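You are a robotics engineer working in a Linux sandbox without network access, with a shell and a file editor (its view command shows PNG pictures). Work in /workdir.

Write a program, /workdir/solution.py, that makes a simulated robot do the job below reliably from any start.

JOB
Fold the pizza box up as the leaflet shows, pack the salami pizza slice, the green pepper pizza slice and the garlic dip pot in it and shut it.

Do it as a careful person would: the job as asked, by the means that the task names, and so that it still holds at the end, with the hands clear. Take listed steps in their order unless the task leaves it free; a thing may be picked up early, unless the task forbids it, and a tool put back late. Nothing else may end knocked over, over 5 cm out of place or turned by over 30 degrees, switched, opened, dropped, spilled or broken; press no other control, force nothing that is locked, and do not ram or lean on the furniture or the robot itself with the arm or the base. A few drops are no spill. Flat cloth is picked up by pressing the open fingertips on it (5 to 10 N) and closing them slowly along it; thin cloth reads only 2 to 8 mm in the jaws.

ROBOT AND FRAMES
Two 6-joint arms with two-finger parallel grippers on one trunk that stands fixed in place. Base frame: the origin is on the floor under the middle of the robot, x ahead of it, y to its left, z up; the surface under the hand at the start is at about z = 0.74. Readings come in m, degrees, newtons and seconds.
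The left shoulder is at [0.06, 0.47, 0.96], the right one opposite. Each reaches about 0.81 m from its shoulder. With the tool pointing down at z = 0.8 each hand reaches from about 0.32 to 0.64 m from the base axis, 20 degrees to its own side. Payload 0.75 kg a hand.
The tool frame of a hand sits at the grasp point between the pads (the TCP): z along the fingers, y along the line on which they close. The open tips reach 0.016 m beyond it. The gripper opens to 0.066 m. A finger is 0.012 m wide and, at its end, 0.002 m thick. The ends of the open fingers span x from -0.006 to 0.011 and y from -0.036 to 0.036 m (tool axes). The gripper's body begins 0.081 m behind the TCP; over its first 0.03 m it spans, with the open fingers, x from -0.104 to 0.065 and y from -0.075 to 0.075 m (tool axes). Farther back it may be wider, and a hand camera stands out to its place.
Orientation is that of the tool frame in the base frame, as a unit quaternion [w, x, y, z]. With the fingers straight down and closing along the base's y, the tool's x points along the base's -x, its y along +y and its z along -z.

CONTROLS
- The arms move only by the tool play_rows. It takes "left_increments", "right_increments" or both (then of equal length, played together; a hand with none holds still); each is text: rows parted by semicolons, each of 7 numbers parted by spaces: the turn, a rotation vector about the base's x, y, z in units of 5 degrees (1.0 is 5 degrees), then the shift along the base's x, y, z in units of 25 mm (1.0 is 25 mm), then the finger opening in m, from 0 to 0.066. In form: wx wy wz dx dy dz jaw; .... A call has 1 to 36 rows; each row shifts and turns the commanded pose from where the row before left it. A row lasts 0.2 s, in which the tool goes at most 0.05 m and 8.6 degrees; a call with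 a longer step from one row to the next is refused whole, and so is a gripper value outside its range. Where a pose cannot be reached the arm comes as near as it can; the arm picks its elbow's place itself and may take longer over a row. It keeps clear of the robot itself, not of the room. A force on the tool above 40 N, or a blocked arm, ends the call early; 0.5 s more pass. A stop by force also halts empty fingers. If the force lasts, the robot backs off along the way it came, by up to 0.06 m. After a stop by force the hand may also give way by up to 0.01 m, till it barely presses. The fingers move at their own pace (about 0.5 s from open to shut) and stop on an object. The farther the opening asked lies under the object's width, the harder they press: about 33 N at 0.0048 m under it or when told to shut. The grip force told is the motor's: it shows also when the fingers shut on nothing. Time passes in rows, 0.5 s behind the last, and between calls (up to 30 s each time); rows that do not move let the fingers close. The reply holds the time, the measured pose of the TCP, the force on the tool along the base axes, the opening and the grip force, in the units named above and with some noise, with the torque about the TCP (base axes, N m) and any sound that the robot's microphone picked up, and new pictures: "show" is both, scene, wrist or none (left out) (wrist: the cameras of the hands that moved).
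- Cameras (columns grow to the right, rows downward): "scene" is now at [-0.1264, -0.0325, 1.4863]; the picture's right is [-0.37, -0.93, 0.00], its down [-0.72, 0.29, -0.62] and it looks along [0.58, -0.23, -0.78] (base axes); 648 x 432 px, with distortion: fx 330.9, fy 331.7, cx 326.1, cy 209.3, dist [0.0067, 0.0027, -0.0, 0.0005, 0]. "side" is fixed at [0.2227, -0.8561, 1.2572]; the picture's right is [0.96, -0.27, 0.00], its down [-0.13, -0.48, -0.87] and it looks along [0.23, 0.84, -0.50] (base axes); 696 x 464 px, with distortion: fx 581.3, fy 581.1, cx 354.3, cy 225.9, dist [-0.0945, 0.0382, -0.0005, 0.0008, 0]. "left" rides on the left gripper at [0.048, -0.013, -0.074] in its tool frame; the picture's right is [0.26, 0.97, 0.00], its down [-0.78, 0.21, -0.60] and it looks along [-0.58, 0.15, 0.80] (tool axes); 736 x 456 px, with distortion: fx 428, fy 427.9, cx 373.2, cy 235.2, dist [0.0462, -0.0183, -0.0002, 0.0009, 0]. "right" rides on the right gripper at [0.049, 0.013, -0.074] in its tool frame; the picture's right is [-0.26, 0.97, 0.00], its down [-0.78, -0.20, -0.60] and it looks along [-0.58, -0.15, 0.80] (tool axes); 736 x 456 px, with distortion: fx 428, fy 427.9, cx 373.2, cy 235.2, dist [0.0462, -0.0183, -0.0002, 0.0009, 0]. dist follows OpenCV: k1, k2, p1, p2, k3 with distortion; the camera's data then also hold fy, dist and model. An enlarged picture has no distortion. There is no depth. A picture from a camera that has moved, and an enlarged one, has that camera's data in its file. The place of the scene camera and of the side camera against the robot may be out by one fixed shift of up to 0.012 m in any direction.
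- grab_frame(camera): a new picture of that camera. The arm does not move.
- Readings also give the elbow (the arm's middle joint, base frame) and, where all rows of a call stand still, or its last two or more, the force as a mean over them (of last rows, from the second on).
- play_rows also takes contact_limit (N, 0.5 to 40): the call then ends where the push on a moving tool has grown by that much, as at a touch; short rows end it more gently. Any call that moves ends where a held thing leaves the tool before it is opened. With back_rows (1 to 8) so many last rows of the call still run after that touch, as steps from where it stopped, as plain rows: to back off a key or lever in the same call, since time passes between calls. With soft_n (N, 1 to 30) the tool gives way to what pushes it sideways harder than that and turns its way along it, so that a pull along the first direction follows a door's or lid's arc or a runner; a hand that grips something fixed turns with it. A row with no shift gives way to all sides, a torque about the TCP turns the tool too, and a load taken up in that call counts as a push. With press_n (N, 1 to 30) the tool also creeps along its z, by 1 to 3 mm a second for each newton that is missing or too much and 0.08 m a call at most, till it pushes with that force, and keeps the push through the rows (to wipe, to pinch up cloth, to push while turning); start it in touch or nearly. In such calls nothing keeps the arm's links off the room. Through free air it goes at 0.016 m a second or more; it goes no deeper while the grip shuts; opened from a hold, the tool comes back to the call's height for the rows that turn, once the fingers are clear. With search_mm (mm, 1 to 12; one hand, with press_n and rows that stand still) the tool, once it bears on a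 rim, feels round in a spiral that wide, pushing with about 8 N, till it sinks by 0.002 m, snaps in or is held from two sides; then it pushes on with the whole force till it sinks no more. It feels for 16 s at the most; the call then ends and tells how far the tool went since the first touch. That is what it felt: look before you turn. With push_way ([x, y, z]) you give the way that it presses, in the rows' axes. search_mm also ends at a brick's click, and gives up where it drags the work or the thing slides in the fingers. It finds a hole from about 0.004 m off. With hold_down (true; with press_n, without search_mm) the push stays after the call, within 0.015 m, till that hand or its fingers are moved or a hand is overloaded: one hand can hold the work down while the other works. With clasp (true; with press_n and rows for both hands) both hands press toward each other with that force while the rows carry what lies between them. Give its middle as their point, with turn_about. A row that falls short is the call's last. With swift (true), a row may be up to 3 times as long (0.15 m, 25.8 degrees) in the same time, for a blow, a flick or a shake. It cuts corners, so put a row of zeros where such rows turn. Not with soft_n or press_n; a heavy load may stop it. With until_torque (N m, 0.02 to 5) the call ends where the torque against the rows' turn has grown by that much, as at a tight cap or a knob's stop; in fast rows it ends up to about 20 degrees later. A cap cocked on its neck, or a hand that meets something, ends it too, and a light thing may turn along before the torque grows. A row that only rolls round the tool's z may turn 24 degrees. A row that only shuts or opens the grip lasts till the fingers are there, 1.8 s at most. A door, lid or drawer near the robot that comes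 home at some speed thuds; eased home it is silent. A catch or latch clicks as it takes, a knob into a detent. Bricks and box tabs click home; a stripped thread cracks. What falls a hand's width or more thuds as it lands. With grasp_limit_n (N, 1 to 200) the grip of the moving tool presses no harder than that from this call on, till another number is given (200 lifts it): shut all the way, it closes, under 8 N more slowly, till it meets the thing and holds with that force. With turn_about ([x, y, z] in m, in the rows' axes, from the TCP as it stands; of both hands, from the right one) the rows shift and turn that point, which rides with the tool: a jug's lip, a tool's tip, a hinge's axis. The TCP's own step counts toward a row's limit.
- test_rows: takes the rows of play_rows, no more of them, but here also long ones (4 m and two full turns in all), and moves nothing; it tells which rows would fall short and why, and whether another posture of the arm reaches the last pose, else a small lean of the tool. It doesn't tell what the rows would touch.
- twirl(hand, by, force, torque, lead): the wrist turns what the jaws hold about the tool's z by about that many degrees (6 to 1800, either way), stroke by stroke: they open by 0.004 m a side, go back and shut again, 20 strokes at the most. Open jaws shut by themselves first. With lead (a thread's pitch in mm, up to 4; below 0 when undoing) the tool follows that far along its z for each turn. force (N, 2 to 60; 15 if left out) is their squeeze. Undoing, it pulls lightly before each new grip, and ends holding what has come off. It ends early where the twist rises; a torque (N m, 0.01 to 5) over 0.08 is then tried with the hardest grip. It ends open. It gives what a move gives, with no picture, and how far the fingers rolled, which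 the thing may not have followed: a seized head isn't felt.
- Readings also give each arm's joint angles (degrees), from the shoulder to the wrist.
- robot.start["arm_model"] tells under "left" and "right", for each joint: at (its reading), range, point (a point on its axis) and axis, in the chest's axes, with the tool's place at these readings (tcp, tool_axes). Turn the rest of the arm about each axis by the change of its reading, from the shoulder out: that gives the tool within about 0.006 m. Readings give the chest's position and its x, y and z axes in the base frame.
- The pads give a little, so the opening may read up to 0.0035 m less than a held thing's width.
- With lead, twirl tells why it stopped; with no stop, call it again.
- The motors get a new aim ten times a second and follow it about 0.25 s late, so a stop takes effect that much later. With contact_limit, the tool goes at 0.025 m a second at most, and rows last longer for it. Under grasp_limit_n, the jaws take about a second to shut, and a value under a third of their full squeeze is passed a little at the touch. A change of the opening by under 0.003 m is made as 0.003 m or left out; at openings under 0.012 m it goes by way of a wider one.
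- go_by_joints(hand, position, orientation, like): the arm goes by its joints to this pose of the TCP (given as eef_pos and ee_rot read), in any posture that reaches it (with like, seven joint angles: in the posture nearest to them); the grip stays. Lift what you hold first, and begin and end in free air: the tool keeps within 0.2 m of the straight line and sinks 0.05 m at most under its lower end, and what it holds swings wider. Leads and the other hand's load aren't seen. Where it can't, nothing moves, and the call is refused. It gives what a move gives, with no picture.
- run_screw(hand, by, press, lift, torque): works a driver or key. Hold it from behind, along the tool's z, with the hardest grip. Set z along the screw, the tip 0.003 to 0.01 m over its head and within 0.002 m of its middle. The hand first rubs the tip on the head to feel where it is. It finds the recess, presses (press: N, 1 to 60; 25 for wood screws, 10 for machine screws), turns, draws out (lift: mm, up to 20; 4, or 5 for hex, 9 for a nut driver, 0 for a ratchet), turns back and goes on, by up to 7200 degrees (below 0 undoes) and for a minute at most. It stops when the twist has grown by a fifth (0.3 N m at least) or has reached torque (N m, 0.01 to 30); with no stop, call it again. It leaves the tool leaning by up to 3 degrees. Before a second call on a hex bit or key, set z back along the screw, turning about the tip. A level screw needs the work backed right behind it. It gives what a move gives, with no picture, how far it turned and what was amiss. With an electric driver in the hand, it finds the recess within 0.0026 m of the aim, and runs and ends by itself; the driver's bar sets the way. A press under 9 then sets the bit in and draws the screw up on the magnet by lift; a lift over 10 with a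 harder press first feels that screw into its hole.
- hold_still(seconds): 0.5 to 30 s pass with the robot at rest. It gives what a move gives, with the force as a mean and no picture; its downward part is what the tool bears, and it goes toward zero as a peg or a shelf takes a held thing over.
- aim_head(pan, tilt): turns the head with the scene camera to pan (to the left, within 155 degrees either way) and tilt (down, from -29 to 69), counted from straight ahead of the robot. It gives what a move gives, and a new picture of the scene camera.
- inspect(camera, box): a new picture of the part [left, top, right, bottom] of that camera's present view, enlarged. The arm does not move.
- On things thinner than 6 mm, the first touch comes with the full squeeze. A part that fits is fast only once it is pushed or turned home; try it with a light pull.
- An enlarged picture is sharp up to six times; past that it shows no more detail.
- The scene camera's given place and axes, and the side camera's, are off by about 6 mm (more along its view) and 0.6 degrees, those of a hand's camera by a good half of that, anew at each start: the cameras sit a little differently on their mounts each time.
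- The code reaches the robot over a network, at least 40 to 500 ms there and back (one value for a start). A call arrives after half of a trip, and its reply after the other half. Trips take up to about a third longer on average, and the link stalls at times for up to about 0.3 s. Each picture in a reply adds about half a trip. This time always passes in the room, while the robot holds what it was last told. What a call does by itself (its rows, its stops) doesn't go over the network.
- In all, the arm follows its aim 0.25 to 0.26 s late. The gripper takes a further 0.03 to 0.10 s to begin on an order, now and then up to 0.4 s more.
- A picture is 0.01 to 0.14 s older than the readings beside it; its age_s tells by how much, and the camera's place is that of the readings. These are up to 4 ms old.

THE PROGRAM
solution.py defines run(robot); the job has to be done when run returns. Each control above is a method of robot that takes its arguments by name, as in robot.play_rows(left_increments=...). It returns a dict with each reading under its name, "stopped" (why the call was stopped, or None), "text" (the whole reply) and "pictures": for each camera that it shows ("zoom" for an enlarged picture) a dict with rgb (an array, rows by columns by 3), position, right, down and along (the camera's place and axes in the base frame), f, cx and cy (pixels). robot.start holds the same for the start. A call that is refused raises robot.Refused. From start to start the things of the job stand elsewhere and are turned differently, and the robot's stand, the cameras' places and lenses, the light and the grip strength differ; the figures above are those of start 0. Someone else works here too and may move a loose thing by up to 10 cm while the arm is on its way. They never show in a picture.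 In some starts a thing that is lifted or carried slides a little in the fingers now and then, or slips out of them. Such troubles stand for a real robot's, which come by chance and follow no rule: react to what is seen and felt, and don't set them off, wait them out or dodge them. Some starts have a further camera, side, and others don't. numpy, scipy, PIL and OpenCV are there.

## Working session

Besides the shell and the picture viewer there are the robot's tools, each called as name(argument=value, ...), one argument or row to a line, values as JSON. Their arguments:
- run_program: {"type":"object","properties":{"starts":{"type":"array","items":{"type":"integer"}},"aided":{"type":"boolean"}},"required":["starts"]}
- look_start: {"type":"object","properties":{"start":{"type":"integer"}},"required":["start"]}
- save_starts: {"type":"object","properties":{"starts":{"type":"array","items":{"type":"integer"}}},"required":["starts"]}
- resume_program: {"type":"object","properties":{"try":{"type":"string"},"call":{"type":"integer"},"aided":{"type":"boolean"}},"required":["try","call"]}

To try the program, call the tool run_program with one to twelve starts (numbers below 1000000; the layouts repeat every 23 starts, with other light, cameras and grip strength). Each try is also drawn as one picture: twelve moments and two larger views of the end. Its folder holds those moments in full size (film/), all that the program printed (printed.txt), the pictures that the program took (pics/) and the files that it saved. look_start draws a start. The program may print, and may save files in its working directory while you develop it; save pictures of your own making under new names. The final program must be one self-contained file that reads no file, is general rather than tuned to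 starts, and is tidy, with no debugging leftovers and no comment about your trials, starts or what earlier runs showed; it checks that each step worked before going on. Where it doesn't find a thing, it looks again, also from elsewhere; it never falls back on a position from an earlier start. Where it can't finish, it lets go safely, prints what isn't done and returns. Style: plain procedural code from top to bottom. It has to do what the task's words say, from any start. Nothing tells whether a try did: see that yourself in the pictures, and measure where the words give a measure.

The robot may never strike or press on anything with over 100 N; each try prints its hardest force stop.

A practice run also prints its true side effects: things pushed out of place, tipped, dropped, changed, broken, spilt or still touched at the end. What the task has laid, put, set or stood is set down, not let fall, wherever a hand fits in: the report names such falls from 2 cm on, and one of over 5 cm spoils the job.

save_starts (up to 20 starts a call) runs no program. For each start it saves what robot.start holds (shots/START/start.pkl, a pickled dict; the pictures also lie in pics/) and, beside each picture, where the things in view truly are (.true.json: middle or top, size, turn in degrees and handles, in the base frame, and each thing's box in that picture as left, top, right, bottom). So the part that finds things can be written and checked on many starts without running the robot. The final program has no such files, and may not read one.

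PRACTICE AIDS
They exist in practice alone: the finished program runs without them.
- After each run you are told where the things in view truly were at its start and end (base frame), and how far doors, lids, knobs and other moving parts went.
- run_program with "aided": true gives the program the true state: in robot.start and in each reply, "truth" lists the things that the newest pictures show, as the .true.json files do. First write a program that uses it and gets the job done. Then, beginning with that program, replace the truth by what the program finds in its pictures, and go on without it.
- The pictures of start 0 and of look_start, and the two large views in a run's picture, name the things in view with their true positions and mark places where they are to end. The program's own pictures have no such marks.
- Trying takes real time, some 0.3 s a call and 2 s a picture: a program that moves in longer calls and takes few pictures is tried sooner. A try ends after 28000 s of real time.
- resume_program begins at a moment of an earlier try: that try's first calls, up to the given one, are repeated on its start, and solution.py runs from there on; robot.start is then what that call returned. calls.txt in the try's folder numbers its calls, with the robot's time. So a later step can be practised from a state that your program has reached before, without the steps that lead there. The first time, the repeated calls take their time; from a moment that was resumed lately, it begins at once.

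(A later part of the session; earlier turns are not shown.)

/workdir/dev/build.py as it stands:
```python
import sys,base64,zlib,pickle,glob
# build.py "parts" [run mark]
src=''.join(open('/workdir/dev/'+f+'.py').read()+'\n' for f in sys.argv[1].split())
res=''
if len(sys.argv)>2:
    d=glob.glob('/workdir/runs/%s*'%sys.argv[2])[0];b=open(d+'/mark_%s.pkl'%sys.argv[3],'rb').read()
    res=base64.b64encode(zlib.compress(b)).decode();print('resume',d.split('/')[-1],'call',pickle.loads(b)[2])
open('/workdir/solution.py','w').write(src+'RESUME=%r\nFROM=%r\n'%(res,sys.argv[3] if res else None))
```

```bash
cd /workdir/dev; wc -l core.py eyes.py job.py hooks.py build.py dry.py; cat core.py
```

```text
  346 core.py
  343 eyes.py
  764 job.py
   81 hooks.py
    8 build.py
   67 dry.py
 1609 total
import re

import cv2
import numpy as np
from scipy.ndimage import map_coordinates
from scipy.optimize import least_squares
from scipy.spatial.transform import Rotation

# Lengths are in mm, angles in degrees, forces in N. Places are given in the
# table frame: the base frame, raised to the table's top.
TABLE = 740.0
HANDS = ("left", "right")
X, Y, Z = np.eye(3)
WORLD = np.eye(4)

JOINTS = [0, 1, 3, 4, 5, 6]
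STIFFNESS = np.array([80, 250, 225, 38, 110, 20]) * 1000.0
FRICTION_LAG = np.array([0.18, 0.68, 0.45, 0.08, 0.1, 0.27])
OPEN = 66.0

S = {}      # what is known of the room
ARM = {}    # what is known of each arm


class Trouble(Exception):
    """The job cannot go on."""


class Mishap(Trouble):
    """A move went wrong; it is worth another try."""


# ---------------------------------------------------------------- geometry

def turn(axis, angle=1.0):
    return cv2.Rodrigues(np.radians(np.array(axis, float) * angle))[0]


def turn_of(R):
    return np.degrees(Rotation.from_matrix(R).as_rotvec())


def unit(v):
    return np.array(v, float) / np.linalg.norm(v)


def sin(a):
    return np.sin(np.radians(a))


def cos(a):
    return np.cos(np.radians(a))


def frame(origin, R=np.eye(3)):
    T = np.eye(4)
    T[:3, :3], T[:3, 3] = R, origin
    return T


def apply(T, points):
    return np.array(points, float) @ T[:3, :3].T + T[:3, 3]


def unapply(T, points):
    return (np.array(points, float) - T[:3, 3]) @ T[:3, :3]


def apart(a, b, points=((0, 150, 0), (0, -300, 0))):
    """How far these points, by default the blank's two ends, differ between two frames."""
    return np.linalg.norm(apply(a, points) - apply(b, points), axis=1).max()


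def tool(along, closing):
    z = unit(along)
    y = unit(closing - z * np.dot(closing, z))
    return np.array([np.cross(y, z), y, z]).T


# -------------------------------------------------------------------- arms

def kinematics(hand, q):
    """Place, axes and Jacobian (per radian) of the TCP at six joint angles."""
    model = ARM[hand]["model"]
    R, t, points, axes = np.eye(3), S["chest"], [], []
    for angle, j in zip(q, JOINTS):
        axis, point = unit(model["axis"][j]), np.array(model["point"][j]) * 1000
        points.append(R @ point + t)
        axes.append(R @ axis)
        Q = turn(axis, angle - model["at"][j])
        R, t = R @ Q, t + R @ (point - Q @ point)
    p = R @ model["tcp"] * 1000 + t
    jacobian = np.vstack([np.cross(axes, p - np.array(points)).T, np.transpose(axes)])
    return p, R @ np.transpose(model["tool_axes"]), jacobian


def solve_joints(hand, p, R, q):
    weight = np.array([0.001] * 3 + [1] * 3)
    q = np.array(q, float)
    for _ in range(40):
        p1, R1, jacobian = kinematics(hand, q)
        miss = np.r_[p - p1, np.radians(turn_of(R @ R1.T))] * weight
        if np.abs(miss).max() < 5e-5:
            break
        J = jacobian * weight[:, None]
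        step = np.degrees(np.linalg.solve(J.T @ J + 1e-4 * np.eye(6), J.T @ miss))
        q += step * min(1, 20 / np.abs(step).max())
        q[2] = max(q[2], 2)
    return q


def read_pose(hand):
    w, *v = S["reply"][hand + "_ee_rot"]
    p = np.array(S["reply"][hand + "_eef_pos"]) * 1000 - Z * TABLE
    return p, Rotation.from_quat([*v, w]).as_matrix()


def read_joints(hand):
    q = np.array(S["reply"][hand + "_joint angles"])[JOINTS]
    return solve_joints(hand, *read_pose(hand), q)


def pose(hand):
    return kinematics(hand, read_joints(hand) + ARM[hand]["offset"])[:2]


def gap(hand):
    return S["reply"][hand + "_finger_gap"] * 1000


def where(hand, tip, T=WORLD):
    p, R = pose(hand)
    return unapply(T, p + R @ tip)


def fingertip(side, jaw=OPEN):
    return np.array([1, side * jaw / 2, 16.0])


MID_TIP = fingertip(0)


def way(T, point, R, jaw, tip=MID_TIP, force=(0, 0, 0)):
    """A waypoint: the tool's point `tip` is at `point` of frame T and pushes with `force`."""
    Q = T[:3, :3]
    return dict(point=apply(T, point), R=Q @ R, jaw=jaw, tip=np.array(tip, float),
                force=Q @ np.array(force, float))


def tcp_of(w):
    return w["point"] - w["R"] @ w["tip"]


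def take_stock(hand):
    """Makes the pose that the hand has reached its aim."""
    arm = ARM[hand]
    arm["q"] = read_joints(hand) + arm["offset"]
    arm["bias"] = np.zeros(6)
    arm["aim"] = way(WORLD, *pose(hand), arm["aim"]["jaw"], np.zeros(3))


def lose_track(hand):
    """What the motors aim at is not known any more; the reading has to stand in till `regain_track`."""
    ARM[hand].update(sent=read_pose(hand), q=read_joints(hand) + ARM[hand]["offset"], adrift=True)


def regain_track(hand):
    p, R = ARM[hand]["sent"]
    control("go_by_joints", hand=hand, position=((p + Z * TABLE) / 1000).tolist(),
            orientation=np.roll(Rotation.from_matrix(R).as_quat(), 1).tolist(),
            like=list(S["reply"][hand + "_joint angles"]))
    ARM[hand]["adrift"] = False


def between(a, b, share):
    mix = {k: a[k] + (b[k] - a[k]) * share for k in ("point", "jaw", "tip", "force")}
    return dict(mix, R=turn(turn_of(b["R"] @ a["R"].T), share) @ a["R"])


def row_for(hand, w):
    """The row that brings the hand to w, allowing for the joints' friction, sag and give."""
    arm = ARM[hand]
    q = solve_joints(hand, tcp_of(w), w["R"], arm["q"])
    arm["drift"] = np.clip(arm["drift"] + (q - arm["q"]) / 0.1, -1, 1)
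    arm["q"], arm["aim"] = q, w
    _, R, jacobian = kinematics(hand, q)
    sag = np.array([0, -0.55, -0.95, jacobian[3:, 3] @ np.cross(R[:, 2], Z), 0, 0])
    load = jacobian.T @ np.r_[w["force"], np.cross(R @ w["tip"], w["force"])]
    q = q - arm["offset"] + arm["bias"] + FRICTION_LAG * arm["drift"] + sag + np.degrees(load / STIFFNESS)
    p, R, _ = kinematics(hand, q)
    p0, R0 = arm["sent"]
    spin, shift = turn_of(R @ R0.T), p - p0
    spin *= 8.5 / max(8.5, np.linalg.norm(spin))
    shift *= 49 / max(49, np.linalg.norm(shift))
    arm["sent"] = (p0 + shift, turn(spin) @ R0)
    return " ".join("%.4f" % v for v in [*spin / 5, *shift / 25, np.clip(w["jaw"], 0, OPEN) / 1000])


def control(name, **arguments):
    reply = getattr(S["robot"], name)(**arguments)
    if "left_eef_pos" in reply:
        S["reply"] = reply
    return reply


def move(ways, step=30, rest=1, **options):
    """Takes one hand or both through their waypoints, leg by leg together."""
    paths = {hand: [ARM[hand]["aim"]] for hand in ways}
    for leg in range(max(map(len, ways.values()))):
        ends, count = {}, 1
        for hand in ways:
            a, b = paths[hand][-1], ways[hand][min(leg, len(ways[hand]) - 1)]
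            a = dict(a, point=tcp_of(a) + a["R"] @ b["tip"], tip=b["tip"]) \
                if np.linalg.norm(a["tip"] - b["tip"]) > abs(a["jaw"] - b["jaw"]) / 2 + 0.1 else a
            ends[hand] = a, b
            count = max(count, np.linalg.norm(b["point"] - a["point"]) / step,
                        np.linalg.norm(turn_of(b["R"] @ a["R"].T)) / min(7, step),
                        np.linalg.norm(b["force"] - a["force"]) / 4)
        count = int(np.ceil(count))
        for hand in ways:
            paths[hand] += [between(*ends[hand], (k + 1) / count) for k in range(count)]
    paths = {hand: path[1:] + path[-1:] * rest for hand, path in paths.items()}
    while any(paths.values()):
        rows = {hand + "_increments": ";".join(row_for(hand, w) for w in path[:36]) for hand, path in paths.items()}
        reply, done = control("play_rows", **rows, **options), 36
        stopped = reply["stopped"] or "out of reach" in reply["text"] and "a pose was out of reach"
        if stopped:
            for hand in paths:
                lose_track(hand)
            if "left the tool" not in stopped or S["carrying"]:
                for hand in paths:
                    take_stock(hand)
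                raise Mishap(stopped)
            # Card has only slid between the jaws: go on from that row.
            done = int(re.search(r"row (\d+)", stopped).group(1))
            for path in paths.values():
                path.insert(done, path[done - 1])
        paths = {hand: path[done:] for hand, path in paths.items()}


def go(hand, *ways, **options):
    move({hand: list(ways)}, **options)


def swing(hand, w):
    """Waypoints to w through free air, by the joints, so that the wrist stays within its range."""
    start = ARM[hand]["q"]
    end = solve_joints(hand, tcp_of(w), w["R"], [45, 20, 90, 0, 60, 0])
    end[5] = (end[5] + 180) % 360 - 180
    count = int(np.abs(end - start).max() / 20) + 1
    low = min(tcp_of(w)[2], tcp_of(ARM[hand]["aim"])[2])
    ways = []
    for k in range(1, count):
        p, R, _ = kinematics(hand, start + (end - start) * k / count)
        ways.append(way(WORLD, [p[0], p[1], max(p[2], low)], R, w["jaw"], np.zeros(3)))
    return ways + [w]


def travel(hand, w, *then, **options):
    go(hand, *swing(hand, w), *then, **options)


def miss(hand):
    aim = ARM[hand]["aim"]
    return aim["point"] - where(hand, aim["tip"])


def settle(*hands, within=1.2):
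    """Removes what is left of the error in free air."""
    for _ in range(3):
        hands = [hand for hand in hands if np.linalg.norm(miss(hand)) > within]
        if not hands:
            return
        for hand in hands:
            arm = ARM[hand]
            q = read_joints(hand) + arm["offset"]
            arm["bias"] = 0.7 * arm["bias"] + np.clip(arm["q"] - q, -2, 2) * 0.7
            arm["q"] = q
        move({hand: [ARM[hand]["aim"]] for hand in hands}, rest=2)


def wake(robot):
    S.update(robot=robot, reply=robot.start, head=WORLD, colours={}, folds=dict.fromkeys(PANELS, 0), carrying=False)
    S["chest"] = np.array(robot.start["chest position"]) * 1000 - Z * TABLE
    for hand, side in zip(HANDS, (1, -1)):
        ARM[hand] = dict(model=robot.start["arm_model"][hand], side=side, offset=np.zeros(6),
                         drift=np.zeros(6), aim=dict(jaw=OPEN))
        ARM[hand]["mount"] = np.linalg.inv(frame(*read_pose(hand))) @ told_place(robot.start["pictures"][hand])
        ARM[hand]["mount error"] = np.zeros(6)
        take_stock(hand)
        lose_track(hand)


# --------------------------------------------------------------- the blank
# The box's frame has its origin on the table under the middle of the floor;
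# x points to the far side wall, y to the front wall. A panel is given by its
# parent, a point on its crease, the way it reaches from there and its outline.

CARD = 3.0


def mirrored(outline):
    return [(-x, y) for x, y in outline[::-1]]


def whole(half):
    return half + mirrored(half)


PANELS = {
    "floor": (None, (0, 0), 0, whole([(91.5, -96.6), (91.5, 96.6)])),
    "front wall": ("floor", (0, 96.6), 90, whole([(92.5, 96.6), (92.5, 145.5)])),
    "wall top": ("front wall", (0, 145.5), 90, whole([(89, 145.5), (89, 152.2)])),
    "inner wall": ("wall top", (0, 152.2), 90, whole([(88.7, 152.2), (86, 200.2), (68, 200.2), (66, 203.1),
                                                      (34, 203.1), (32, 200.2)])),
    "back wall": ("floor", (0, -96.6), -90, whole([(91.3, -145.6), (91.3, -96.6)])),
    "lid": ("back wall", (0, -145.6), -90, whole([(87, -328.8), (87, -145.6)])),
    "flap": ("lid", (0, -328.8), -90, whole([(70.5, -368.3), (81.5, -328.8)])),
}
for name, parent, (x, y), heading, outline in [
        ("side", "floor", (91.5, 0), 0, [(91.5, -93.6), (140.6, -93.6), (140.6, 93.6), (91.5, 93.6)]),
        ("front ear", "%s side", (117, 93.2), 90, [(95, 93.6), (138.8, 93.6), (138.8, 133), (128.5, 153.5), (95, 153.5)]),
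        ("back ear", "%s side", (117, -93.2), -90, [(94.5, -149.3), (128.5, -149.3), (138.5, -130), (138.5, -93.6), (94.5, -93.6)]),
        ("wing", "lid", (87, -251), 0, [(87, -321), (128, -305.5), (128, -197), (118.5, -176), (109, -163), (101, -156.5),
                                        (95, -153.5), (87, -152)])]:
    PANELS["far " + name] = (parent.replace("%s", "far"), (x, y), heading, outline)
    PANELS["near " + name] = (parent.replace("%s", "near"), (-x, y), 180 - heading, mirrored(outline))


def crease_on_blank(name):
    _, point, heading, _ = PANELS[name]
    return frame([*point, CARD / 2], turn(Z, heading))


def panel_frame(name, box, folds):
    """Takes points of the flat blank to where they are with the box and its folds as given."""
    if name == "floor":
        return box
    C = crease_on_blank(name)
    return panel_frame(PANELS[name][0], box, folds) @ C @ frame([0, 0, 0], turn(Y, -folds[name])) @ np.linalg.inv(C)


def crease(name):
    """A crease's frame: y along it, x the way its panel reaches when open, z the way it folds."""
    return panel_frame(PANELS[name][0], S["box"], S["folds"]) @ crease_on_blank(name)
```

```bash
cd /workdir/dev; cat job.py
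```

```text
# ------------------------------------------------------------ common moves

def other(hand):
    return HANDS[hand == "left"]


def shifted(w, by, **changes):
    return dict(w, point=w["point"] + by, **changes)


def radial(a):
    return X * cos(a) + Z * sin(a)


def outward(hand, point):
    """The level way from a shoulder to a point."""
    return unit((point - S["chest"] - np.array(ARM[hand]["model"]["point"][1]) * 1000) * [1, 1, 0])


def slanted(hand, lean, flip=1):
    """Tool axes in the box's frame: leaning away from the hand's own side, closing along x."""
    side = ARM[hand]["side"]
    return tool(-Z * cos(lean) - side * Y * sin(lean), flip * side * X)


def risen(hand, height=110):
    w = ARM[hand]["aim"]
    return shifted(w, Z * max(0, height - w["point"][2]), force=np.zeros(3))


def park(*hands):
    move({hand: [risen(hand)] for hand in hands}, rest=0)
    for hand in hands:
        if ARM[hand]["adrift"]:
            regain_track(hand)
    places = {hand: np.array([300, 430 * ARM[hand]["side"], 190.0]) for hand in hands}
    move({hand: swing(hand, way(WORLD, p, tool(-Z, np.cross(Z, outward(hand, p))), OPEN))
          for hand, p in places.items()})


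def lift_off(*hands):
    aims = {hand: dict(ARM[hand]["aim"], force=np.zeros(3)) for hand in hands}
    move({hand: [w, shifted(w, 12 * Z)] for hand, w in aims.items()}, step=6, rest=0)


def let_go(*hands):
    lift_off(*hands)
    park(*hands)


def withdraw():
    """Gets the hands clear after a mishap: the jaws let go and back out the way they point."""
    note('MISHAP',sys.exc_info()[1])
    S["carrying"] = False
    for hand in sorted(HANDS, key=lambda hand: -ARM[hand]["aim"]["force"][2]):
        if ARM[hand]["aim"]["point"][2] < 180:
            w = dict(ARM[hand]["aim"], force=np.zeros(3), jaw=min(OPEN, gap(hand) + 10))
            go(hand, w, rest=3, grasp_limit_n=200)
            go(hand, shifted(w, 5 * Z - 50 * w["R"][:, 2]), step=8)
    for hand in HANDS:
        park(hand)


def nudge(hand, by):
    arm = ARM[hand]
    arm["bias"] = arm["bias"] + solve_joints(hand, tcp_of(arm["aim"]) + by, arm["aim"]["R"], arm["q"]) - arm["q"]


def hover(hand, place):
    """Takes a hand to place(), which depends on where the box lies, till the box is seen to lie there."""
    for _ in range(3):
        box = S["box"]
        travel(hand, place())
        look()
        if apart(box, S["box"]) < 10:
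            return
    raise Mishap("the box does not lie still")


def hold(hand, spot, press):
    """Pins the card to the table with the fingertips, at a spot (x, y, lean, opening) of the box."""
    x, y, lean, jaw = spot

    def at(height, force=0):
        return way(S["box"], [x, y, height], slanted(hand, lean), jaw, (6, 0, 16), -force * Z)

    hover(hand, lambda: at(110))
    go(hand, at(110), at(12))
    settle(hand, within=3)
    go(hand, at(CARD), at(CARD, press), step=4)
    ARM[hand]["pin"] = ARM[hand]["aim"]
    look()


def work(hand, ways, **options):
    """Moves a hand while the other one, which pins the card, meets most of its level push."""
    pin = ARM[other(hand)]["pin"]
    holding = [dict(pin, force=pin["force"] - 0.8 * w["force"] * [1, 1, 0]) for w in ways]
    move({hand: ways, other(hand): holding}, **options)


# ------------------------------------------------------------- calibration

# What a hand camera looks at (y on the blank), from how far, and the tool's lean, cant and roll.
VIEWS = {
    "left": [(130, 320, 45, 30, -150), (130, 200, -15, 30, 90), (60, 240, 15, 15, 90), (-40, 240, 0, -30, 0),
             (60, 280, 15, 0, 0), (130, 240, -15, 30, 0), (60, 240, 15, 0, -90), (130, 280, 45, -30, -180)],
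    "right": [(-100, 320, 30, 15, 90), (-180, 240, 15, 0, 90), (-100, 280, 0, -30, 30), (-260, 280, -15, 30, 30),
              (-180, 280, 15, 0, 0), (-100, 320, 45, -30, -90), (-260, 320, 45, -30, -180), (-100, 240, 30, 15, -120)]}


def view_from(hand, target, distance, lean, cant, roll):
    side, mount = ARM[hand]["side"], ARM[hand]["mount"]
    out = outward(hand, target)
    R = turn(out, cant * side) @ tool(out * sin(lean) - Z * cos(lean), np.cross(Z, out)) @ turn(Z, roll * side)
    p = target - R @ apply(mount, distance * Z)
    travel(hand, way(WORLD, [p[0], p[1], max(p[2], 100)], R, OPEN, np.zeros(3)), rest=3)
    return photo(hand)


def calibrate():
    """Uses the flat blank as a target to learn where the hands and the cameras truly are."""
    park(*HANDS)
    control("aim_head", pan=5, tilt=55)
    for _ in range(3):
        S["overview"] = photo("scene")
        pictures = [find_blank()]
        for hand in HANDS:
            views = [view_from(hand, apply(S["box"], y * Y), *how) for y, *how in VIEWS[hand]]
            park(hand)
            learn_colours(views)
            pictures += map(survey, views)
        fit_robot(pictures)
        for hand in HANDS:
            take_stock(hand)
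        pictures.append(survey(close_up(all_corners(), 40)))
        shares = [agreement(picture) for picture in pictures]
        note('cal',xyt(S['box']),ARM['left']['offset'],ARM['right']['offset'],np.round(shares,2)*100)
        if min(shares[0], shares[-1], np.median(shares[1:9]), np.median(shares[9:])) > 0.7:
            return
    raise Trouble("the flat blank was not found")


# ---------------------------------------------------------- moving the box

def slide_blank(x, y):
    """Slides the flat blank square to the robot under the fingertips of both hands."""
    goal = frame([x, y, 0])
    spots, leans = {"left": (0, 30), "right": (35, -237)}, {"left": 25, "right": 8}

    def at(hand, box, height, force=(0, 0, 0)):
        return way(WORLD, apply(box, [*spots[hand], height]), slanted(hand, leans[hand]), 0, (6, 0, 16), force)

    if apart(S["box"], goal) < 15:
        return
    move({hand: swing(hand, at(hand, S["box"], 110)) for hand in HANDS}, rest=0)
    for _ in range(7):
        start = S["box"]
        move({hand: [at(hand, start, 14)] for hand in HANDS})
        settle(*HANDS, within=3)
        look()
        if apart(start, S["box"]) > 10:
            continue
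        # The fingertips slip on the card, so they go somewhat farther than it is to go.
        shares = np.linspace(0, 1 + min(0.6, 20 / apart(start, goal)), 5)
        stops = [frame(start[:3, 3] + (goal - start)[:3, 3] * k, turn(turn_of(start[:3, :3]), 1 - k)) for k in shares]
        move({hand: [at(hand, start, CARD), at(hand, start, CARD, -8 * Z)] for hand in HANDS}, step=5)
        ways = {}
        for hand in HANDS:
            drag = 5 * unit(at(hand, goal, 0)["point"] - at(hand, start, 0)["point"])
            ways[hand] = [at(hand, box, CARD, drag - 8 * Z) for box in stops]
        move(ways, step=6, rest=2)
        for hand in HANDS:
            ARM[hand]["aim"] = shifted(ARM[hand]["aim"], -miss(hand) * [1, 1, 0])
        lift_off(*HANDS)
        S["box"] = stops[2]
        look()
        if apart(S["box"], goal) < 15:
            break
    park(*HANDS)
    look()
    if apart(S["box"], goal) > 35:
        raise Mishap("the blank could not be slid into place")


def carry_box(x, y, heading):
    """Pulls the box over the table by its far side wall."""
    goal = frame([x, y, 0], turn(Z, heading))

    def at(box, height, jaw):
        return way(box, [91.5, 40, height], slanted("left", 15), jaw)

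    for _ in range(4):
        if apart(S["box"], goal) < 10:
            return
        hover("left", lambda: at(S["box"], 110, 36))
        go("left", at(S["box"], 110, 36), at(S["box"], 30, 36))
        settle("left", within=2)
        go("left", at(S["box"], 30, 0), rest=4, grasp_limit_n=10)
        st('grip','left')
        if gap("left") > 0.8:
            go("left", at(goal, 30, 0), step=6)
            settle("left", within=1.5)
            st('there','left',goal)
            S["box"] = goal
        go("left", at(S["box"], 30, 30), rest=2, grasp_limit_n=200)
        park("left")
        look()
    if apart(S["box"], goal) > 20:
        raise Mishap("the box could not be moved into place")


# ----------------------------------------------------------------- folding

FRONT = ("front wall", "wall top", "inner wall")
FLOOR_SPOT = (0, -35, 40, 0)
LID_SPOT = (0, -206, 39, 0)


def crease_at(name, x, y):
    """A crease's frame, moved along the crease to lie abreast of a place on the box."""
    C = crease(name)
    return C @ frame([0, unapply(C, apply(S["box"], [x, y, 0]))[1], 0])


def scoop(lean, cant, side):
    """Tool axes in a crease's frame: the jaws close across the crease."""
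    up = X * sin(lean) + Z * cos(lean)
    return tool(-up * cos(cant) - Y * sin(cant), side * (X * cos(lean) - Z * sin(lean)))


def springs_back_to(top):
    return 0.665 * (top - 15) - 4


def follow(hand, at, C, angles, stretches, inward=0, again=0, step=6):
    """Carries a panel round its crease; what the hand falls behind is made up in the next stretch."""
    for arc in np.array_split(angles, min(stretches, len(angles))) + [angles[-1:]] * again:
        work(hand, [at(a) for a in arc], step=step)
        st('arc %d'%arc[-1],hand,C,[D['tag']])
        out = C[:3, :3] @ unit(where(hand, ARM[hand]["aim"]["tip"], C) * [1, 0, 1])
        ahead = np.cross(out, C[:3, 1])
        lag = np.clip(miss(hand) @ ahead, -10, 10)
        if again and arc[-1] == angles[-1] and abs(lag) < 1.5:
            break
        nudge(hand, 0.7 * lag * ahead + inward * np.clip(miss(hand) @ out, -8, 8) * out)


def fold_up(name, hand, length, place, need, top, flip=-1):
    """Wedges a fingertip under a panel's edge and carries the panel round to `top`; that takes `need` N."""
    D['tag']=name
    C = crease_at(name, *place)
    sense = np.sign((S["box"][:3, 1] * ARM[hand]["side"] + S["box"][:3, 0]) @ C[:3, 1])
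    side, push = flip * sense, max(7, 1.7 * need)

    def at(point, force, lean=16, cant=25, toe=4, jaw=OPEN):
        R = turn(Z, toe * sense) @ scoop(lean, cant * sense, side)
        return way(C, point, R, jaw, fingertip(side, jaw) + 6 * sense * side * X, force)

    def beside(out, height, force):
        return at([length + out, 0, height], force, 6, -3, -8)

    def under(a, off=0, load=1):
        depth = np.interp(a, [30, 72], [5, length * 0.25])
        point = radial(a) * length - radial(max(a, 72)) * depth - radial(a + 90) * (CARD / 2 + off)
        ears = np.interp(a, [132, 142], [0, 10]) if "side" in name else 0
        inward = np.interp(a, [15, 30, 45, 90], [push, need, 0.55 * need, 0.15 * need])
        force = (need * min(1, a / 15) + ears) * radial(a + 90) - inward * radial(a)
        lean = np.interp(a, [90, 150], [16, 34 if name == "flap" else 16])
        return at(point, force * load, lean, jaw=np.interp(a, [30, 70], [OPEN, 30]))

    now = S["folds"][name]
    if now < 15:
        travel(hand, beside(7, 110, 0 * Z), beside(7, 9, 0 * Z))
        settle(hand)
        go(hand, beside(7, -1, -5 * Z), step=4)
        work(hand, [beside(1.7, -1, -(push + 2) * X - 5 * Z)], step=2)
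        st('edge',hand,C,[name])
        work(hand, [at([length + 1.5, 0, -1.5], -(push + 1) * X - 4 * Z, 6, 25, -8),
                    at([length - 2, 0, -1.5], -(push + 2) * X - 3 * Z)], step=2.5)
        st('toe',hand,C,[name])
        follow(hand, under, C, np.arange(8, 45, 2.0), 5)
        now = 45
    elif now < 60:
        start = shifted(under(now, 4, 0), C[:3, 0] * 16)
        travel(hand, shifted(start, 90 * Z), start)
        settle(hand, within=2)
        go(hand, under(now, 4, 0), step=5)
    else:
        travel(hand, shifted(under(now, 12, 0), 90 * Z), under(now, 12, 0))
        settle(hand, within=2)
    follow(hand, under, C, np.arange(min(top, 132), now, -3.0)[::-1], 4, 0.4, step=8)
    if top > 132:
        follow(hand, under, C, np.arange(top, 132, -2.0)[::-1], 3, 0.4, again=3, step=8)
    ARM[hand]["bias"] *= 0
    rest = springs_back_to(top) - 6
    work(hand, [under(a, min(5, (top - a) / 8), 0) for a in np.linspace(top - 5, rest, 10)], step=10)
    st('back',hand,C,[name])
    away = radial(min(85, rest)) * (0.25 * length + 5) + 4 * X
    go(hand, shifted(ARM[hand]["aim"], C[:3, :3] @ away), step=10, rest=0)
    go(hand, risen(hand))
    S["folds"][name] = springs_back_to(top)


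def finger_shape(side, jaw):
    return np.array([[1 + x * (6 + d / 3), side * (jaw / 2 + y), 16 - d]
                     for d in range(0, 50, 2) for x in (-1, 1) for y in (0.035 * d, 2 + 0.4 * d)])


def push_ear(name, hand, top, tilt=0):
    """Sweeps an ear of a standing wall inward with the side of a finger."""
    D['tag']=name
    C = crease(name)
    up, to_crease = np.sign(C[2, 1]) * Y, C[:3, :3].T @ S["box"][:3, :3]
    side = -np.sign((to_crease @ slanted(hand, 30, -1))[2, 1])

    def at(a, height=0, off=0, force=0):
        R = to_crease @ slanted(hand, 30 + tilt * np.interp(a, [-30, 60], [1, 0]), -1)
        jaw, normal = np.interp(a, [-20, 30], [OPEN, 40]), radial(a + 90)
        shape = (finger_shape(side, jaw) - fingertip(side, jaw)) @ R.T
        bulge = (shape[shape @ up < 38] @ normal).max()
        point = radial(a) * 42 - normal * (bulge + CARD / 2 + off) + up * (height - 16)
        return way(C, point, R, jaw, fingertip(side, jaw), force * normal)

    now = S["folds"][name]
    travel(hand, at(now, 100, 12), at(now, 0, 12))
    settle(hand, within=3)
    for arc in np.array_split(np.linspace(now, top, 28), 4):
        go(hand, *[at(a, force=2.5) for a in arc], step=8, rest=3 if arc[-1] == top else 1)
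        st('push %d'%arc[-1],hand,C,[name,PANELS[name][0]])
    go(hand, *[at(a, off=3) for a in np.linspace(top - 15, 75, 6)], at(75, 100, 5), step=12)
    S["folds"][name] = 85


def press_side(name):
    """Brings a side wall back upright; folding its ears has pulled it outward."""
    D['tag']='press '+name
    C = crease_at(name, 0, 50)
    R = C[:3, :3].T @ S["box"][:3, :3] @ slanted("left", 30, -1)

    def at(a, up=0, force=0):
        point = radial(a) * 32 - radial(a + 90) * CARD / 2 + up * Z
        return way(C, point, R, 50, fingertip(np.sign(R[0, 1]), 50), force * radial(a + 90))

    travel("left", at(55, 70), at(55))
    settle("left", within=2)
    go("left", at(80, 0, 1), at(96, 0, 4), step=4, rest=5)
    go("left", at(60), at(60, 70), step=10)
    S["folds"][name] = 90
    st('out','left',C,[name])


def roll_inner_wall():
    """Rolls the inner wall over the ears with the left hand and squeezes it against the front wall."""
    D['tag']='roll'
    hand, C = "left", crease("front wall")

    def pusher(wall, top, inner, force=0 * Z, off=0):
        fold, way_on = top + inner, wall + top + inner
        off += CARD / 2 + np.interp(fold, [120, 150], [2, 0])
        point = 48.9 * radial(wall) + 6.7 * radial(wall + top) - off * radial(way_on + 90) \
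            + np.interp(fold, [110, 150], [35, 42]) * radial(way_on)
        return way(C, point, scoop(np.interp(fold, [80, 150], [40, 0]), 0, 1), 56, fingertip(-1, 56), force)

    def clamp(x, jaw, force, height=3):
        return way(C, [x, 0, height], scoop(0, 0, 1), jaw, MID_TIP, force)
< truncated lines 369-385 >
...5)
        st('roll %.1f'%stretch[-1],hand,C,FPS)
        nudge(hand, 0.4 * np.clip(miss(hand), -4, 4))
    work(hand, [clamp(-11, 42, 6 * X - 3 * Z, 2)], step=3, rest=2)
    st('low',hand,C,FPS)
    ARM[hand]["bias"] *= 0
    work(hand, [clamp(-11, 24, 8 * X), clamp(-8, 0, 10 * X + 5 * Z)], rest=5)
    st('clamp',hand,C,FPS)
    for pull in (10, 14, 18):
        if gap(hand) > 11:
            work(hand, [clamp(3.5 - gap(hand) / 2, 0, pull * X + 8 * Z)], rest=6)
            st('out %d'%pull,hand,C,FPS)
    face = where(hand, fingertip(-1, gap(hand)), C)[0]
    ARM[hand]["aim"] = pad(3, 10 * X + 5 * Z, gap(hand))
    work(hand, [pad(3, 12 * X), pad(16, 12 * X + 8 * Z)], step=3)
    for height in (12, 8, 3):
        work(hand, [pad(height, 10 * X - 9 * Z)], step=1, rest=3)
    st('drag',hand,C,FPS)
    work(hand, [pad(3, 5 * X - 4 * Z)], rest=10)
    work(hand, [pad(3, 0 * X), shifted(pad(5, 0 * X), -6 * C[:3, 0])], step=2, rest=3)
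    st('free',hand,C,FPS)
    go(hand, risen(hand))
    S["folds"].update(dict.fromkeys(FRONT, 90))


def press_ridge():
    """Presses on top of the rolled wall, which sends its tabs into their slots."""
    def at(height, force=0):
        return way(S["box"], [0, 90.5, height], slanted("left", 0), OPEN, MID_TIP, -force * Z)

    hover("left", lambda: at(110))
    go("left", at(110), at(60))
    settle("left")
    for force in (5, 22):
        go("left", at(53, force), step=3, rest=5)
        st('ridge %d'%force,'left',None,FPS)
    go("left", at(53), at(80), step=8)


def fold_panel(name, hand, place, spot, enough, top, *how, **options):
    """Folds a panel with the box at `place`, farther each time, till it stays at `enough` degrees."""
    ears = [ear for ear in PANELS if PANELS[ear][0] == name]
    for more in (0, 2, 4, 5):
        try:
            if name != "far side":
                carry_box(*place)
            elif S["folds"][name] < 15:
                slide_blank(*place)
            hold(other(hand), spot, 22)
            fold_up(name, hand, *how, top + more, **options)
            S["folds"].update(dict.fromkeys(ears, -38))
            park(hand)
            let_go(other(hand))
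        except Mishap:
            withdraw()
        look([name, *ears], [(0, 0, 0), (45, 0, 0), (88, -38, -38)])
        if S["folds"][name] >= enough:
            return
    raise Trouble("the %s does not stay folded" % name)


def fold_ear(name, hand, place, spot, tilt=0):
    for top in (160, 163, 166, 168):
        try:
            carry_box(*place)
            hold(other(hand), spot, 15)
            push_ear(name, hand, top, tilt)
            park(hand)
            let_go(other(hand))
        except Mishap:
            withdraw()
        look([PANELS[name][0], name], [(84, angle) for angle in (-40, 0, 45, 85)])
        if S["folds"][name] > 72:
            return
    raise Trouble("the %s does not stay folded" % name)


def fold_sides():
    fold_panel("far side", "left", (380, 120), (0, -25, 35, OPEN), 78, 159, 49.1, (0, 42), 7)
    fold_panel("near side", "right", (413, 102, 2), (15, -2, 30, OPEN), 78, 159, 49.1, (0, -68), 7, flip=1)


def fold_ears():
    fold_ear("near back ear", "right", (412, 106, 1), (0, 25, 30, OPEN))
    fold_ear("far back ear", "right", (388, 115, -6), (0, 25, 30, OPEN), tilt=5)
    fold_ear("far front ear", "left", (388, 115, -6), FLOOR_SPOT)
    fold_ear("near front ear", "left", (388, 115, -6), FLOOR_SPOT)


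def fold_front():
    for _ in range(4):
        try:
            carry_box(388, 115, -6)
            hold("right", FLOOR_SPOT, 22)
            press_side("near side")
            press_side("far side")
            if S["folds"]["front wall"] < 28:
                fold_up("front wall", "left", 103.6, (0, 0), 3.5, 88)
                park("left")
                look(["front wall"], [(0,), (45,)])
            if S["folds"]["front wall"] >= 28:
                roll_inner_wall()
            park("left")
            let_go("right")
        except Mishap:
            withdraw()
        look(FRONT, [(0, 0, 0), (45, 0, 0), (45, 45, 45), (90, 90, 90)])
        if S["folds"]["front wall"] > 82 and S["folds"]["wall top"] + S["folds"]["inner wall"] > 160:
            break
    else:
        raise Trouble("the inner wall does not lock")
    S["folds"].update({name: 90 for name in PANELS if name in FRONT or "side" in name or "front ear" in name})
    try:
        press_ridge()
        park("left")
    except Mishap:
        withdraw()
    look()


def fold_lid_edges():
    fold_panel("far wing", "right", (400, 146, -2), LID_SPOT, 86, 166, 41, (0, -285), 8)
    fold_panel("near wing", "right", (388, 158, 11), LID_SPOT, 86, 168, 41, (0, -285), 8)
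    # The flap has to stay short of upright: its spring against the inner wall is what keeps the lid shut.
    fold_panel("flap", "right", (388, 158, 11), LID_SPOT, 68, 140, 39.5, (0, 0), 8)


# -------------------------------------------------------------------- food

# Where each thing goes in the box: x, y and the way a slice points.
PLACES = {"salami pizza slice": (44, -12, 76), "green pepper pizza slice": (-44, -12, 104), "garlic dip pot": (0, 42, 90)}


def food_near(name, point, reach):
    """The thing's frame, if the scene camera shows it within reach of a point."""
    region = [(int(v - reach), int(v + reach)) for v in point[:2]]
    picture = close_up([[x, y, z] for x in region[0] for y in region[1] for z in (0, 35)], 0)
    score, T = spot_food(picture, name, region)
    seen_food(name,score,T)
    return T if score > 0.35 else None


def find_food(name):
    """Looks for a thing beside the box, then on it, then from above with the right hand's camera."""
    for point in ([440, -390], [400, -100], [400, 120]):
        T = food_near(name, point, 210)
        if T is not None:
            return T
    for y in (-400, -200, 0):
        picture = view_from("right", np.array([420, y, 0]), 320, 15, 0, 0)
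        park("right")
        score, T = spot_food(picture, name, [(220, 620), (y - 200, y + 200)])
        if score > 0.35:
            return T
    raise Trouble("the %s was not found" % name)


def put_in_box(name, T):
    """Takes a thing, which was seen at T, lightly by its sides and sets it down at its place."""
    hand, pot = "right", "pot" in name
    x, y, heading = PLACES[name]
    goal = S["box"] @ frame([x, y, CARD], turn(Z, heading))
    lean, middle, tip = (33, [0, 0, 20], [1, 0, 0]) if pot else (22, [-11, 0, 11], [1, 0, 10])
    outline = [[-40, 0, 0], [40, 0, 0]]

    def at(T, up, jaw, back=0):
        return way(T, middle + up * Z - back * X, tool(X * sin(lean) - Z * cos(lean), Y), jaw, tip)

    def over(T, height, jaw):
        return at(T, height - T[2, 3], jaw)

    travel(hand, over(T, 90, OPEN), rest=0)
    for _ in range(4):
        go(hand, at(T, 26, OPEN, 12), step=20)
        settle(hand, within=2)
        before, T = T, food_near(name, T[:3, 3], 170)
        if T is None:
            raise Mishap("the %s has gone" % name)
        if apart(before, T, outline) < 7:
            T = before
            break
        go(hand, over(before, 66, OPEN), over(T, 66, OPEN), rest=0)
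    go(hand, at(T, 0, OPEN), step=8)
    settle(hand, within=1.5)
    go(hand, at(T, 0, 0), rest=7, grasp_limit_n=5 if pot else 4)
    rep('grip',name,T)
    width, S["carrying"] = gap(hand), True
    if not 25 < width < 58:
        raise Mishap("the grip missed the %s" % name)
    for ways, step in [([at(T, 15, 0)], 5), ([over(T, 70, 0), over(goal, 70, 0)], 20), ([at(goal, 14, 0)], 12)]:
        go(hand, *ways, step=step)
        if gap(hand) < 20:
            raise Mishap("the %s has slipped out" % name)
    settle(hand, within=1.5)
    rep('over',name,goal)
    go(hand, at(goal, -1, 0), step=4, rest=2)
    S["carrying"], jaw = False, min(OPEN, width + 12)
    go(hand, at(goal, -1, jaw), rest=3)
    go(hand, at(goal, 25, jaw), step=8, rest=0)
    go(hand, risen(hand), grasp_limit_n=200)
    rep('off',name,goal)


def is_packed(name):
    T = food_near(name, S["box"][:3, 3], 130)
    return T is not None and np.abs(unapply(S["box"], T[:3, 3])[:2] - PLACES[name][:2]).max() < 18


def pack(name):
    D['tag']=name
    for _ in range(5):
        try:
            carry_box(352, 102, -6)
            put_in_box(name, find_food(name))
            park("right")
            look()
            if is_packed(name):
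                return
        except Mishap:
            withdraw()
            look()
    raise Trouble("the %s could not be packed" % name)


def pack_food():
    for name in PLACES:
        pack(name)


# ----------------------------------------------------------------- the lid

LID = ("back wall", "lid")


def on_lid(back, lid, r, force=(0, 0, 0)):
    """The shut right fingers on the lid's outer face, r from its crease."""
    tilt = back + lid
    off = np.interp(tilt, [140, 180], [0, 4])
    point = apply(panel_frame("lid", WORLD, {"back wall": back, "lid": lid}), [20, -145.6 - r, -off])
    return way(S["box"], point, slanted("right", np.interp(tilt, [60, 120, 150], [55, 42, 52])), 0, MID_TIP, force)


def lid_at(tilt):
    back = min(90, tilt - min(11, tilt / 8))
    push = np.interp(tilt, [20, 80, 145, 160], [1, 2.5, 2.5, 3]) * (Y * sin(tilt) + Z * cos(tilt))
    return on_lid(back, tilt - back, np.interp(tilt, [50, 80, 100, 125], [165, 100, 90, 85]), push)


def lid_tilt():
    return S["folds"]["back wall"] + S["folds"]["lid"]


def lift_lid():
    """Lifts the flat lid by a wing, so far that it stays a little off the table afterwards."""
    def pinch(tilt, jaw, force=0, up=0):
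        folds = dict(S["folds"], **{"back wall": 0.62 * tilt, "lid": 0.38 * tilt})
        point = apply(panel_frame("far wing", WORLD, folds), [111, -265, CARD / 2]) + up * Z
        R = turn(Y, 90 - S["folds"]["far wing"]) @ slanted("right", 15 - 0.45 * tilt)
        return way(S["box"], point, R, jaw, MID_TIP, force * (Y * sin(tilt) + Z * cos(tilt)))

    travel("right", pinch(0, 30, up=80), pinch(0, 30))
    settle("right", within=2)
    go("right", pinch(0, 0), rest=4, grasp_limit_n=8)
    st('pinch','right',None,LPS)
    go("right", *[pinch(tilt, 0, 2) for tilt in np.arange(2, 63, 3.0)], step=12)
    st('raised','right',None,LPS)
    go("right", *[pinch(tilt, 0) for tilt in np.arange(59, 22, -4.0)], rest=2)
    go("right", pinch(23, 26), rest=2, grasp_limit_n=200)
    go("right", pinch(23, 26, up=70), rest=0)
    park("right")
    S["folds"].update({"back wall": 10, "lid": 3})
    look(LID, [(0, 0), (10, 3)])


def raise_lid():
    """The left hand holds the box by its far wall, while the right one pushes the lid up from behind."""
    D['tag']='lid'

    def rim(height, jaw, force=0, y=40):
        return way(S["box"], [91.5, y, height], slanted("left", 42, -1), jaw, MID_TIP, -force * Z)

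    held = lid_tilt() < 115
    if held:
        hover("left", lambda: rim(120, 26, y=100))
        go("left", rim(120, 26, y=100), rim(66, 26, y=60), rim(38, 26))
        settle("left", within=2)
        go("left", rim(38, 0), rest=4)
        go("left", rim(38, 0, 6))
        st('rim','left',None,LPS)
    if lid_tilt() < 8:
        lift_lid()
    if lid_tilt() < 8:
        raise Mishap("the lid has not come off the table")
    if lid_tilt() < 45:
        start = 15
        travel("right", on_lid(30, 0, 260), on_lid(7.5, 0, 235), step=20)
        go("right", on_lid(7.5, 0, 165), step=10)
    else:
        start = min(lid_tilt() - 25, 120)
        travel("right", shifted(lid_at(start), -70 * S["box"][:3, 1]))
    st('under','right',None,LPS)
    for arc in np.array_split(np.arange(start, 131, 3.0), 3):
        go("right", *map(lid_at, arc), step=12)
        st('lid %d'%arc[-1],'right',None,LPS)
    if held:
        go("left", rim(38, 22), rest=3)
        go("left", rim(66, 22, y=70), rim(70, 22, y=130), step=10, rest=0)
        go("left", rim(170, 22, y=160))
    go("right", *map(lid_at, np.arange(132, 156, 2.0)), step=8)
    S["folds"].update({"back wall": 90, "lid": 65, "far back ear": 90, "near back ear": 90})
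    st('ajar','right',None,LPS)


def astride(rise, fold, lid_off=0, flap_off=0, push=0):
    """The left jaws astride the lid's front corner: one fingertip on the lid, one on the flap."""
    folds = {"back wall": 89, "lid": 91 - rise, "flap": fold}
    top = apply(panel_frame("lid", WORLD, folds), [0, -299, -lid_off])
    front = apply(panel_frame("flap", WORLD, folds), [0, -355, -flap_off])
    jaw = min(OPEN, np.linalg.norm(front - top))
    return way(S["box"], top, tool(np.cross(front - top, X), front - top), jaw, fingertip(-1, jaw),
               -push * Y - (2 + push / 5) * Z * (lid_off == 0))


def tuck_flap():
    """The left hand takes the lid over and bends the flap in, while the right one backs the box."""
    D['tag']='tuck'

    def backing(y, z, force=0):
        return way(S["box"], [0, y, z], slanted("right", 35), 0, MID_TIP - 6 * X, force * Y)

    def both(*lefts, **options):
        move({"left": lefts, "right": [backing(-99.5, 30, -0.7 * w["force"] @ S["box"][:3, 1]) for w in lefts]}, **options)
        st('tuck','left',None,LPS)
        st('    ','right')

    def pressing(height, force):
        return way(S["box"], [0, 57, height], tool(-Z, Y), 60, fingertip(-1, 60), -force * Z)

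    fold = S["folds"]["flap"]
    hover("left", lambda: shifted(astride(26, fold, 14, 12), 40 * Z))
    go("left", astride(26, fold, 14, 12), step=10)
    settle("left", within=2)
    go("left", astride(26, fold, 0, 8), astride(19, fold, 0, 8), step=5)
    st('taken','left',None,LPS)
    go("right", shifted(ARM["right"]["aim"], 25 * Z, force=np.zeros(3)), backing(-120, 85), backing(-112, 30), step=10)
    S["folds"].update({"back wall": 89, "lid": 72})
    look()
    settle("right", within=2)
    go("right", backing(-100, 30), step=4)
    st('backed','right',None,LPS)
    both(*[astride(19, a, push=np.interp(a, [fold, 115], [0, 5])) for a in np.linspace(fold, 115, 8)], step=4, rest=3)
    both(*[astride(rise, 97 + rise, push=4.5) for rise in np.linspace(18, 10.5, 8)], step=3, rest=3)
    both(pressing(77, 2), step=4, rest=2)
    for height, force in [(55, 2), (52, 3), (52, 6), (52, 9), (52, 12)]:
        if where("left", fingertip(-1, 60))[2] > 52:
            both(pressing(height, force), step=2, rest=3)
    go("right", backing(-112, 32), step=4, rest=0)
    go("left", pressing(52, 0), pressing(62, 0), step=2)
    S["folds"].update({"back wall": 89, "lid": 91})
    let_go(*HANDS)


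def shut_lid():
    for _ in range(4):
        try:
            raise_lid()
            tuck_flap()
        except Mishap:
            withdraw()
        control("hold_still", seconds=5)
        look(LID, [(0, 0), (10, 3), (50, 13), (50, 56), (86, 56), (88, 92)])
        if lid_tilt() > 174:
            return
        look(["flap"], [(0,), (40,), (78,)])
        if S["folds"]["flap"] < 50:
            break
    raise Trouble("the lid does not stay shut")


STEPS = [calibrate, fold_sides, fold_ears, fold_front, fold_lid_edges, pack_food, shut_lid]
```

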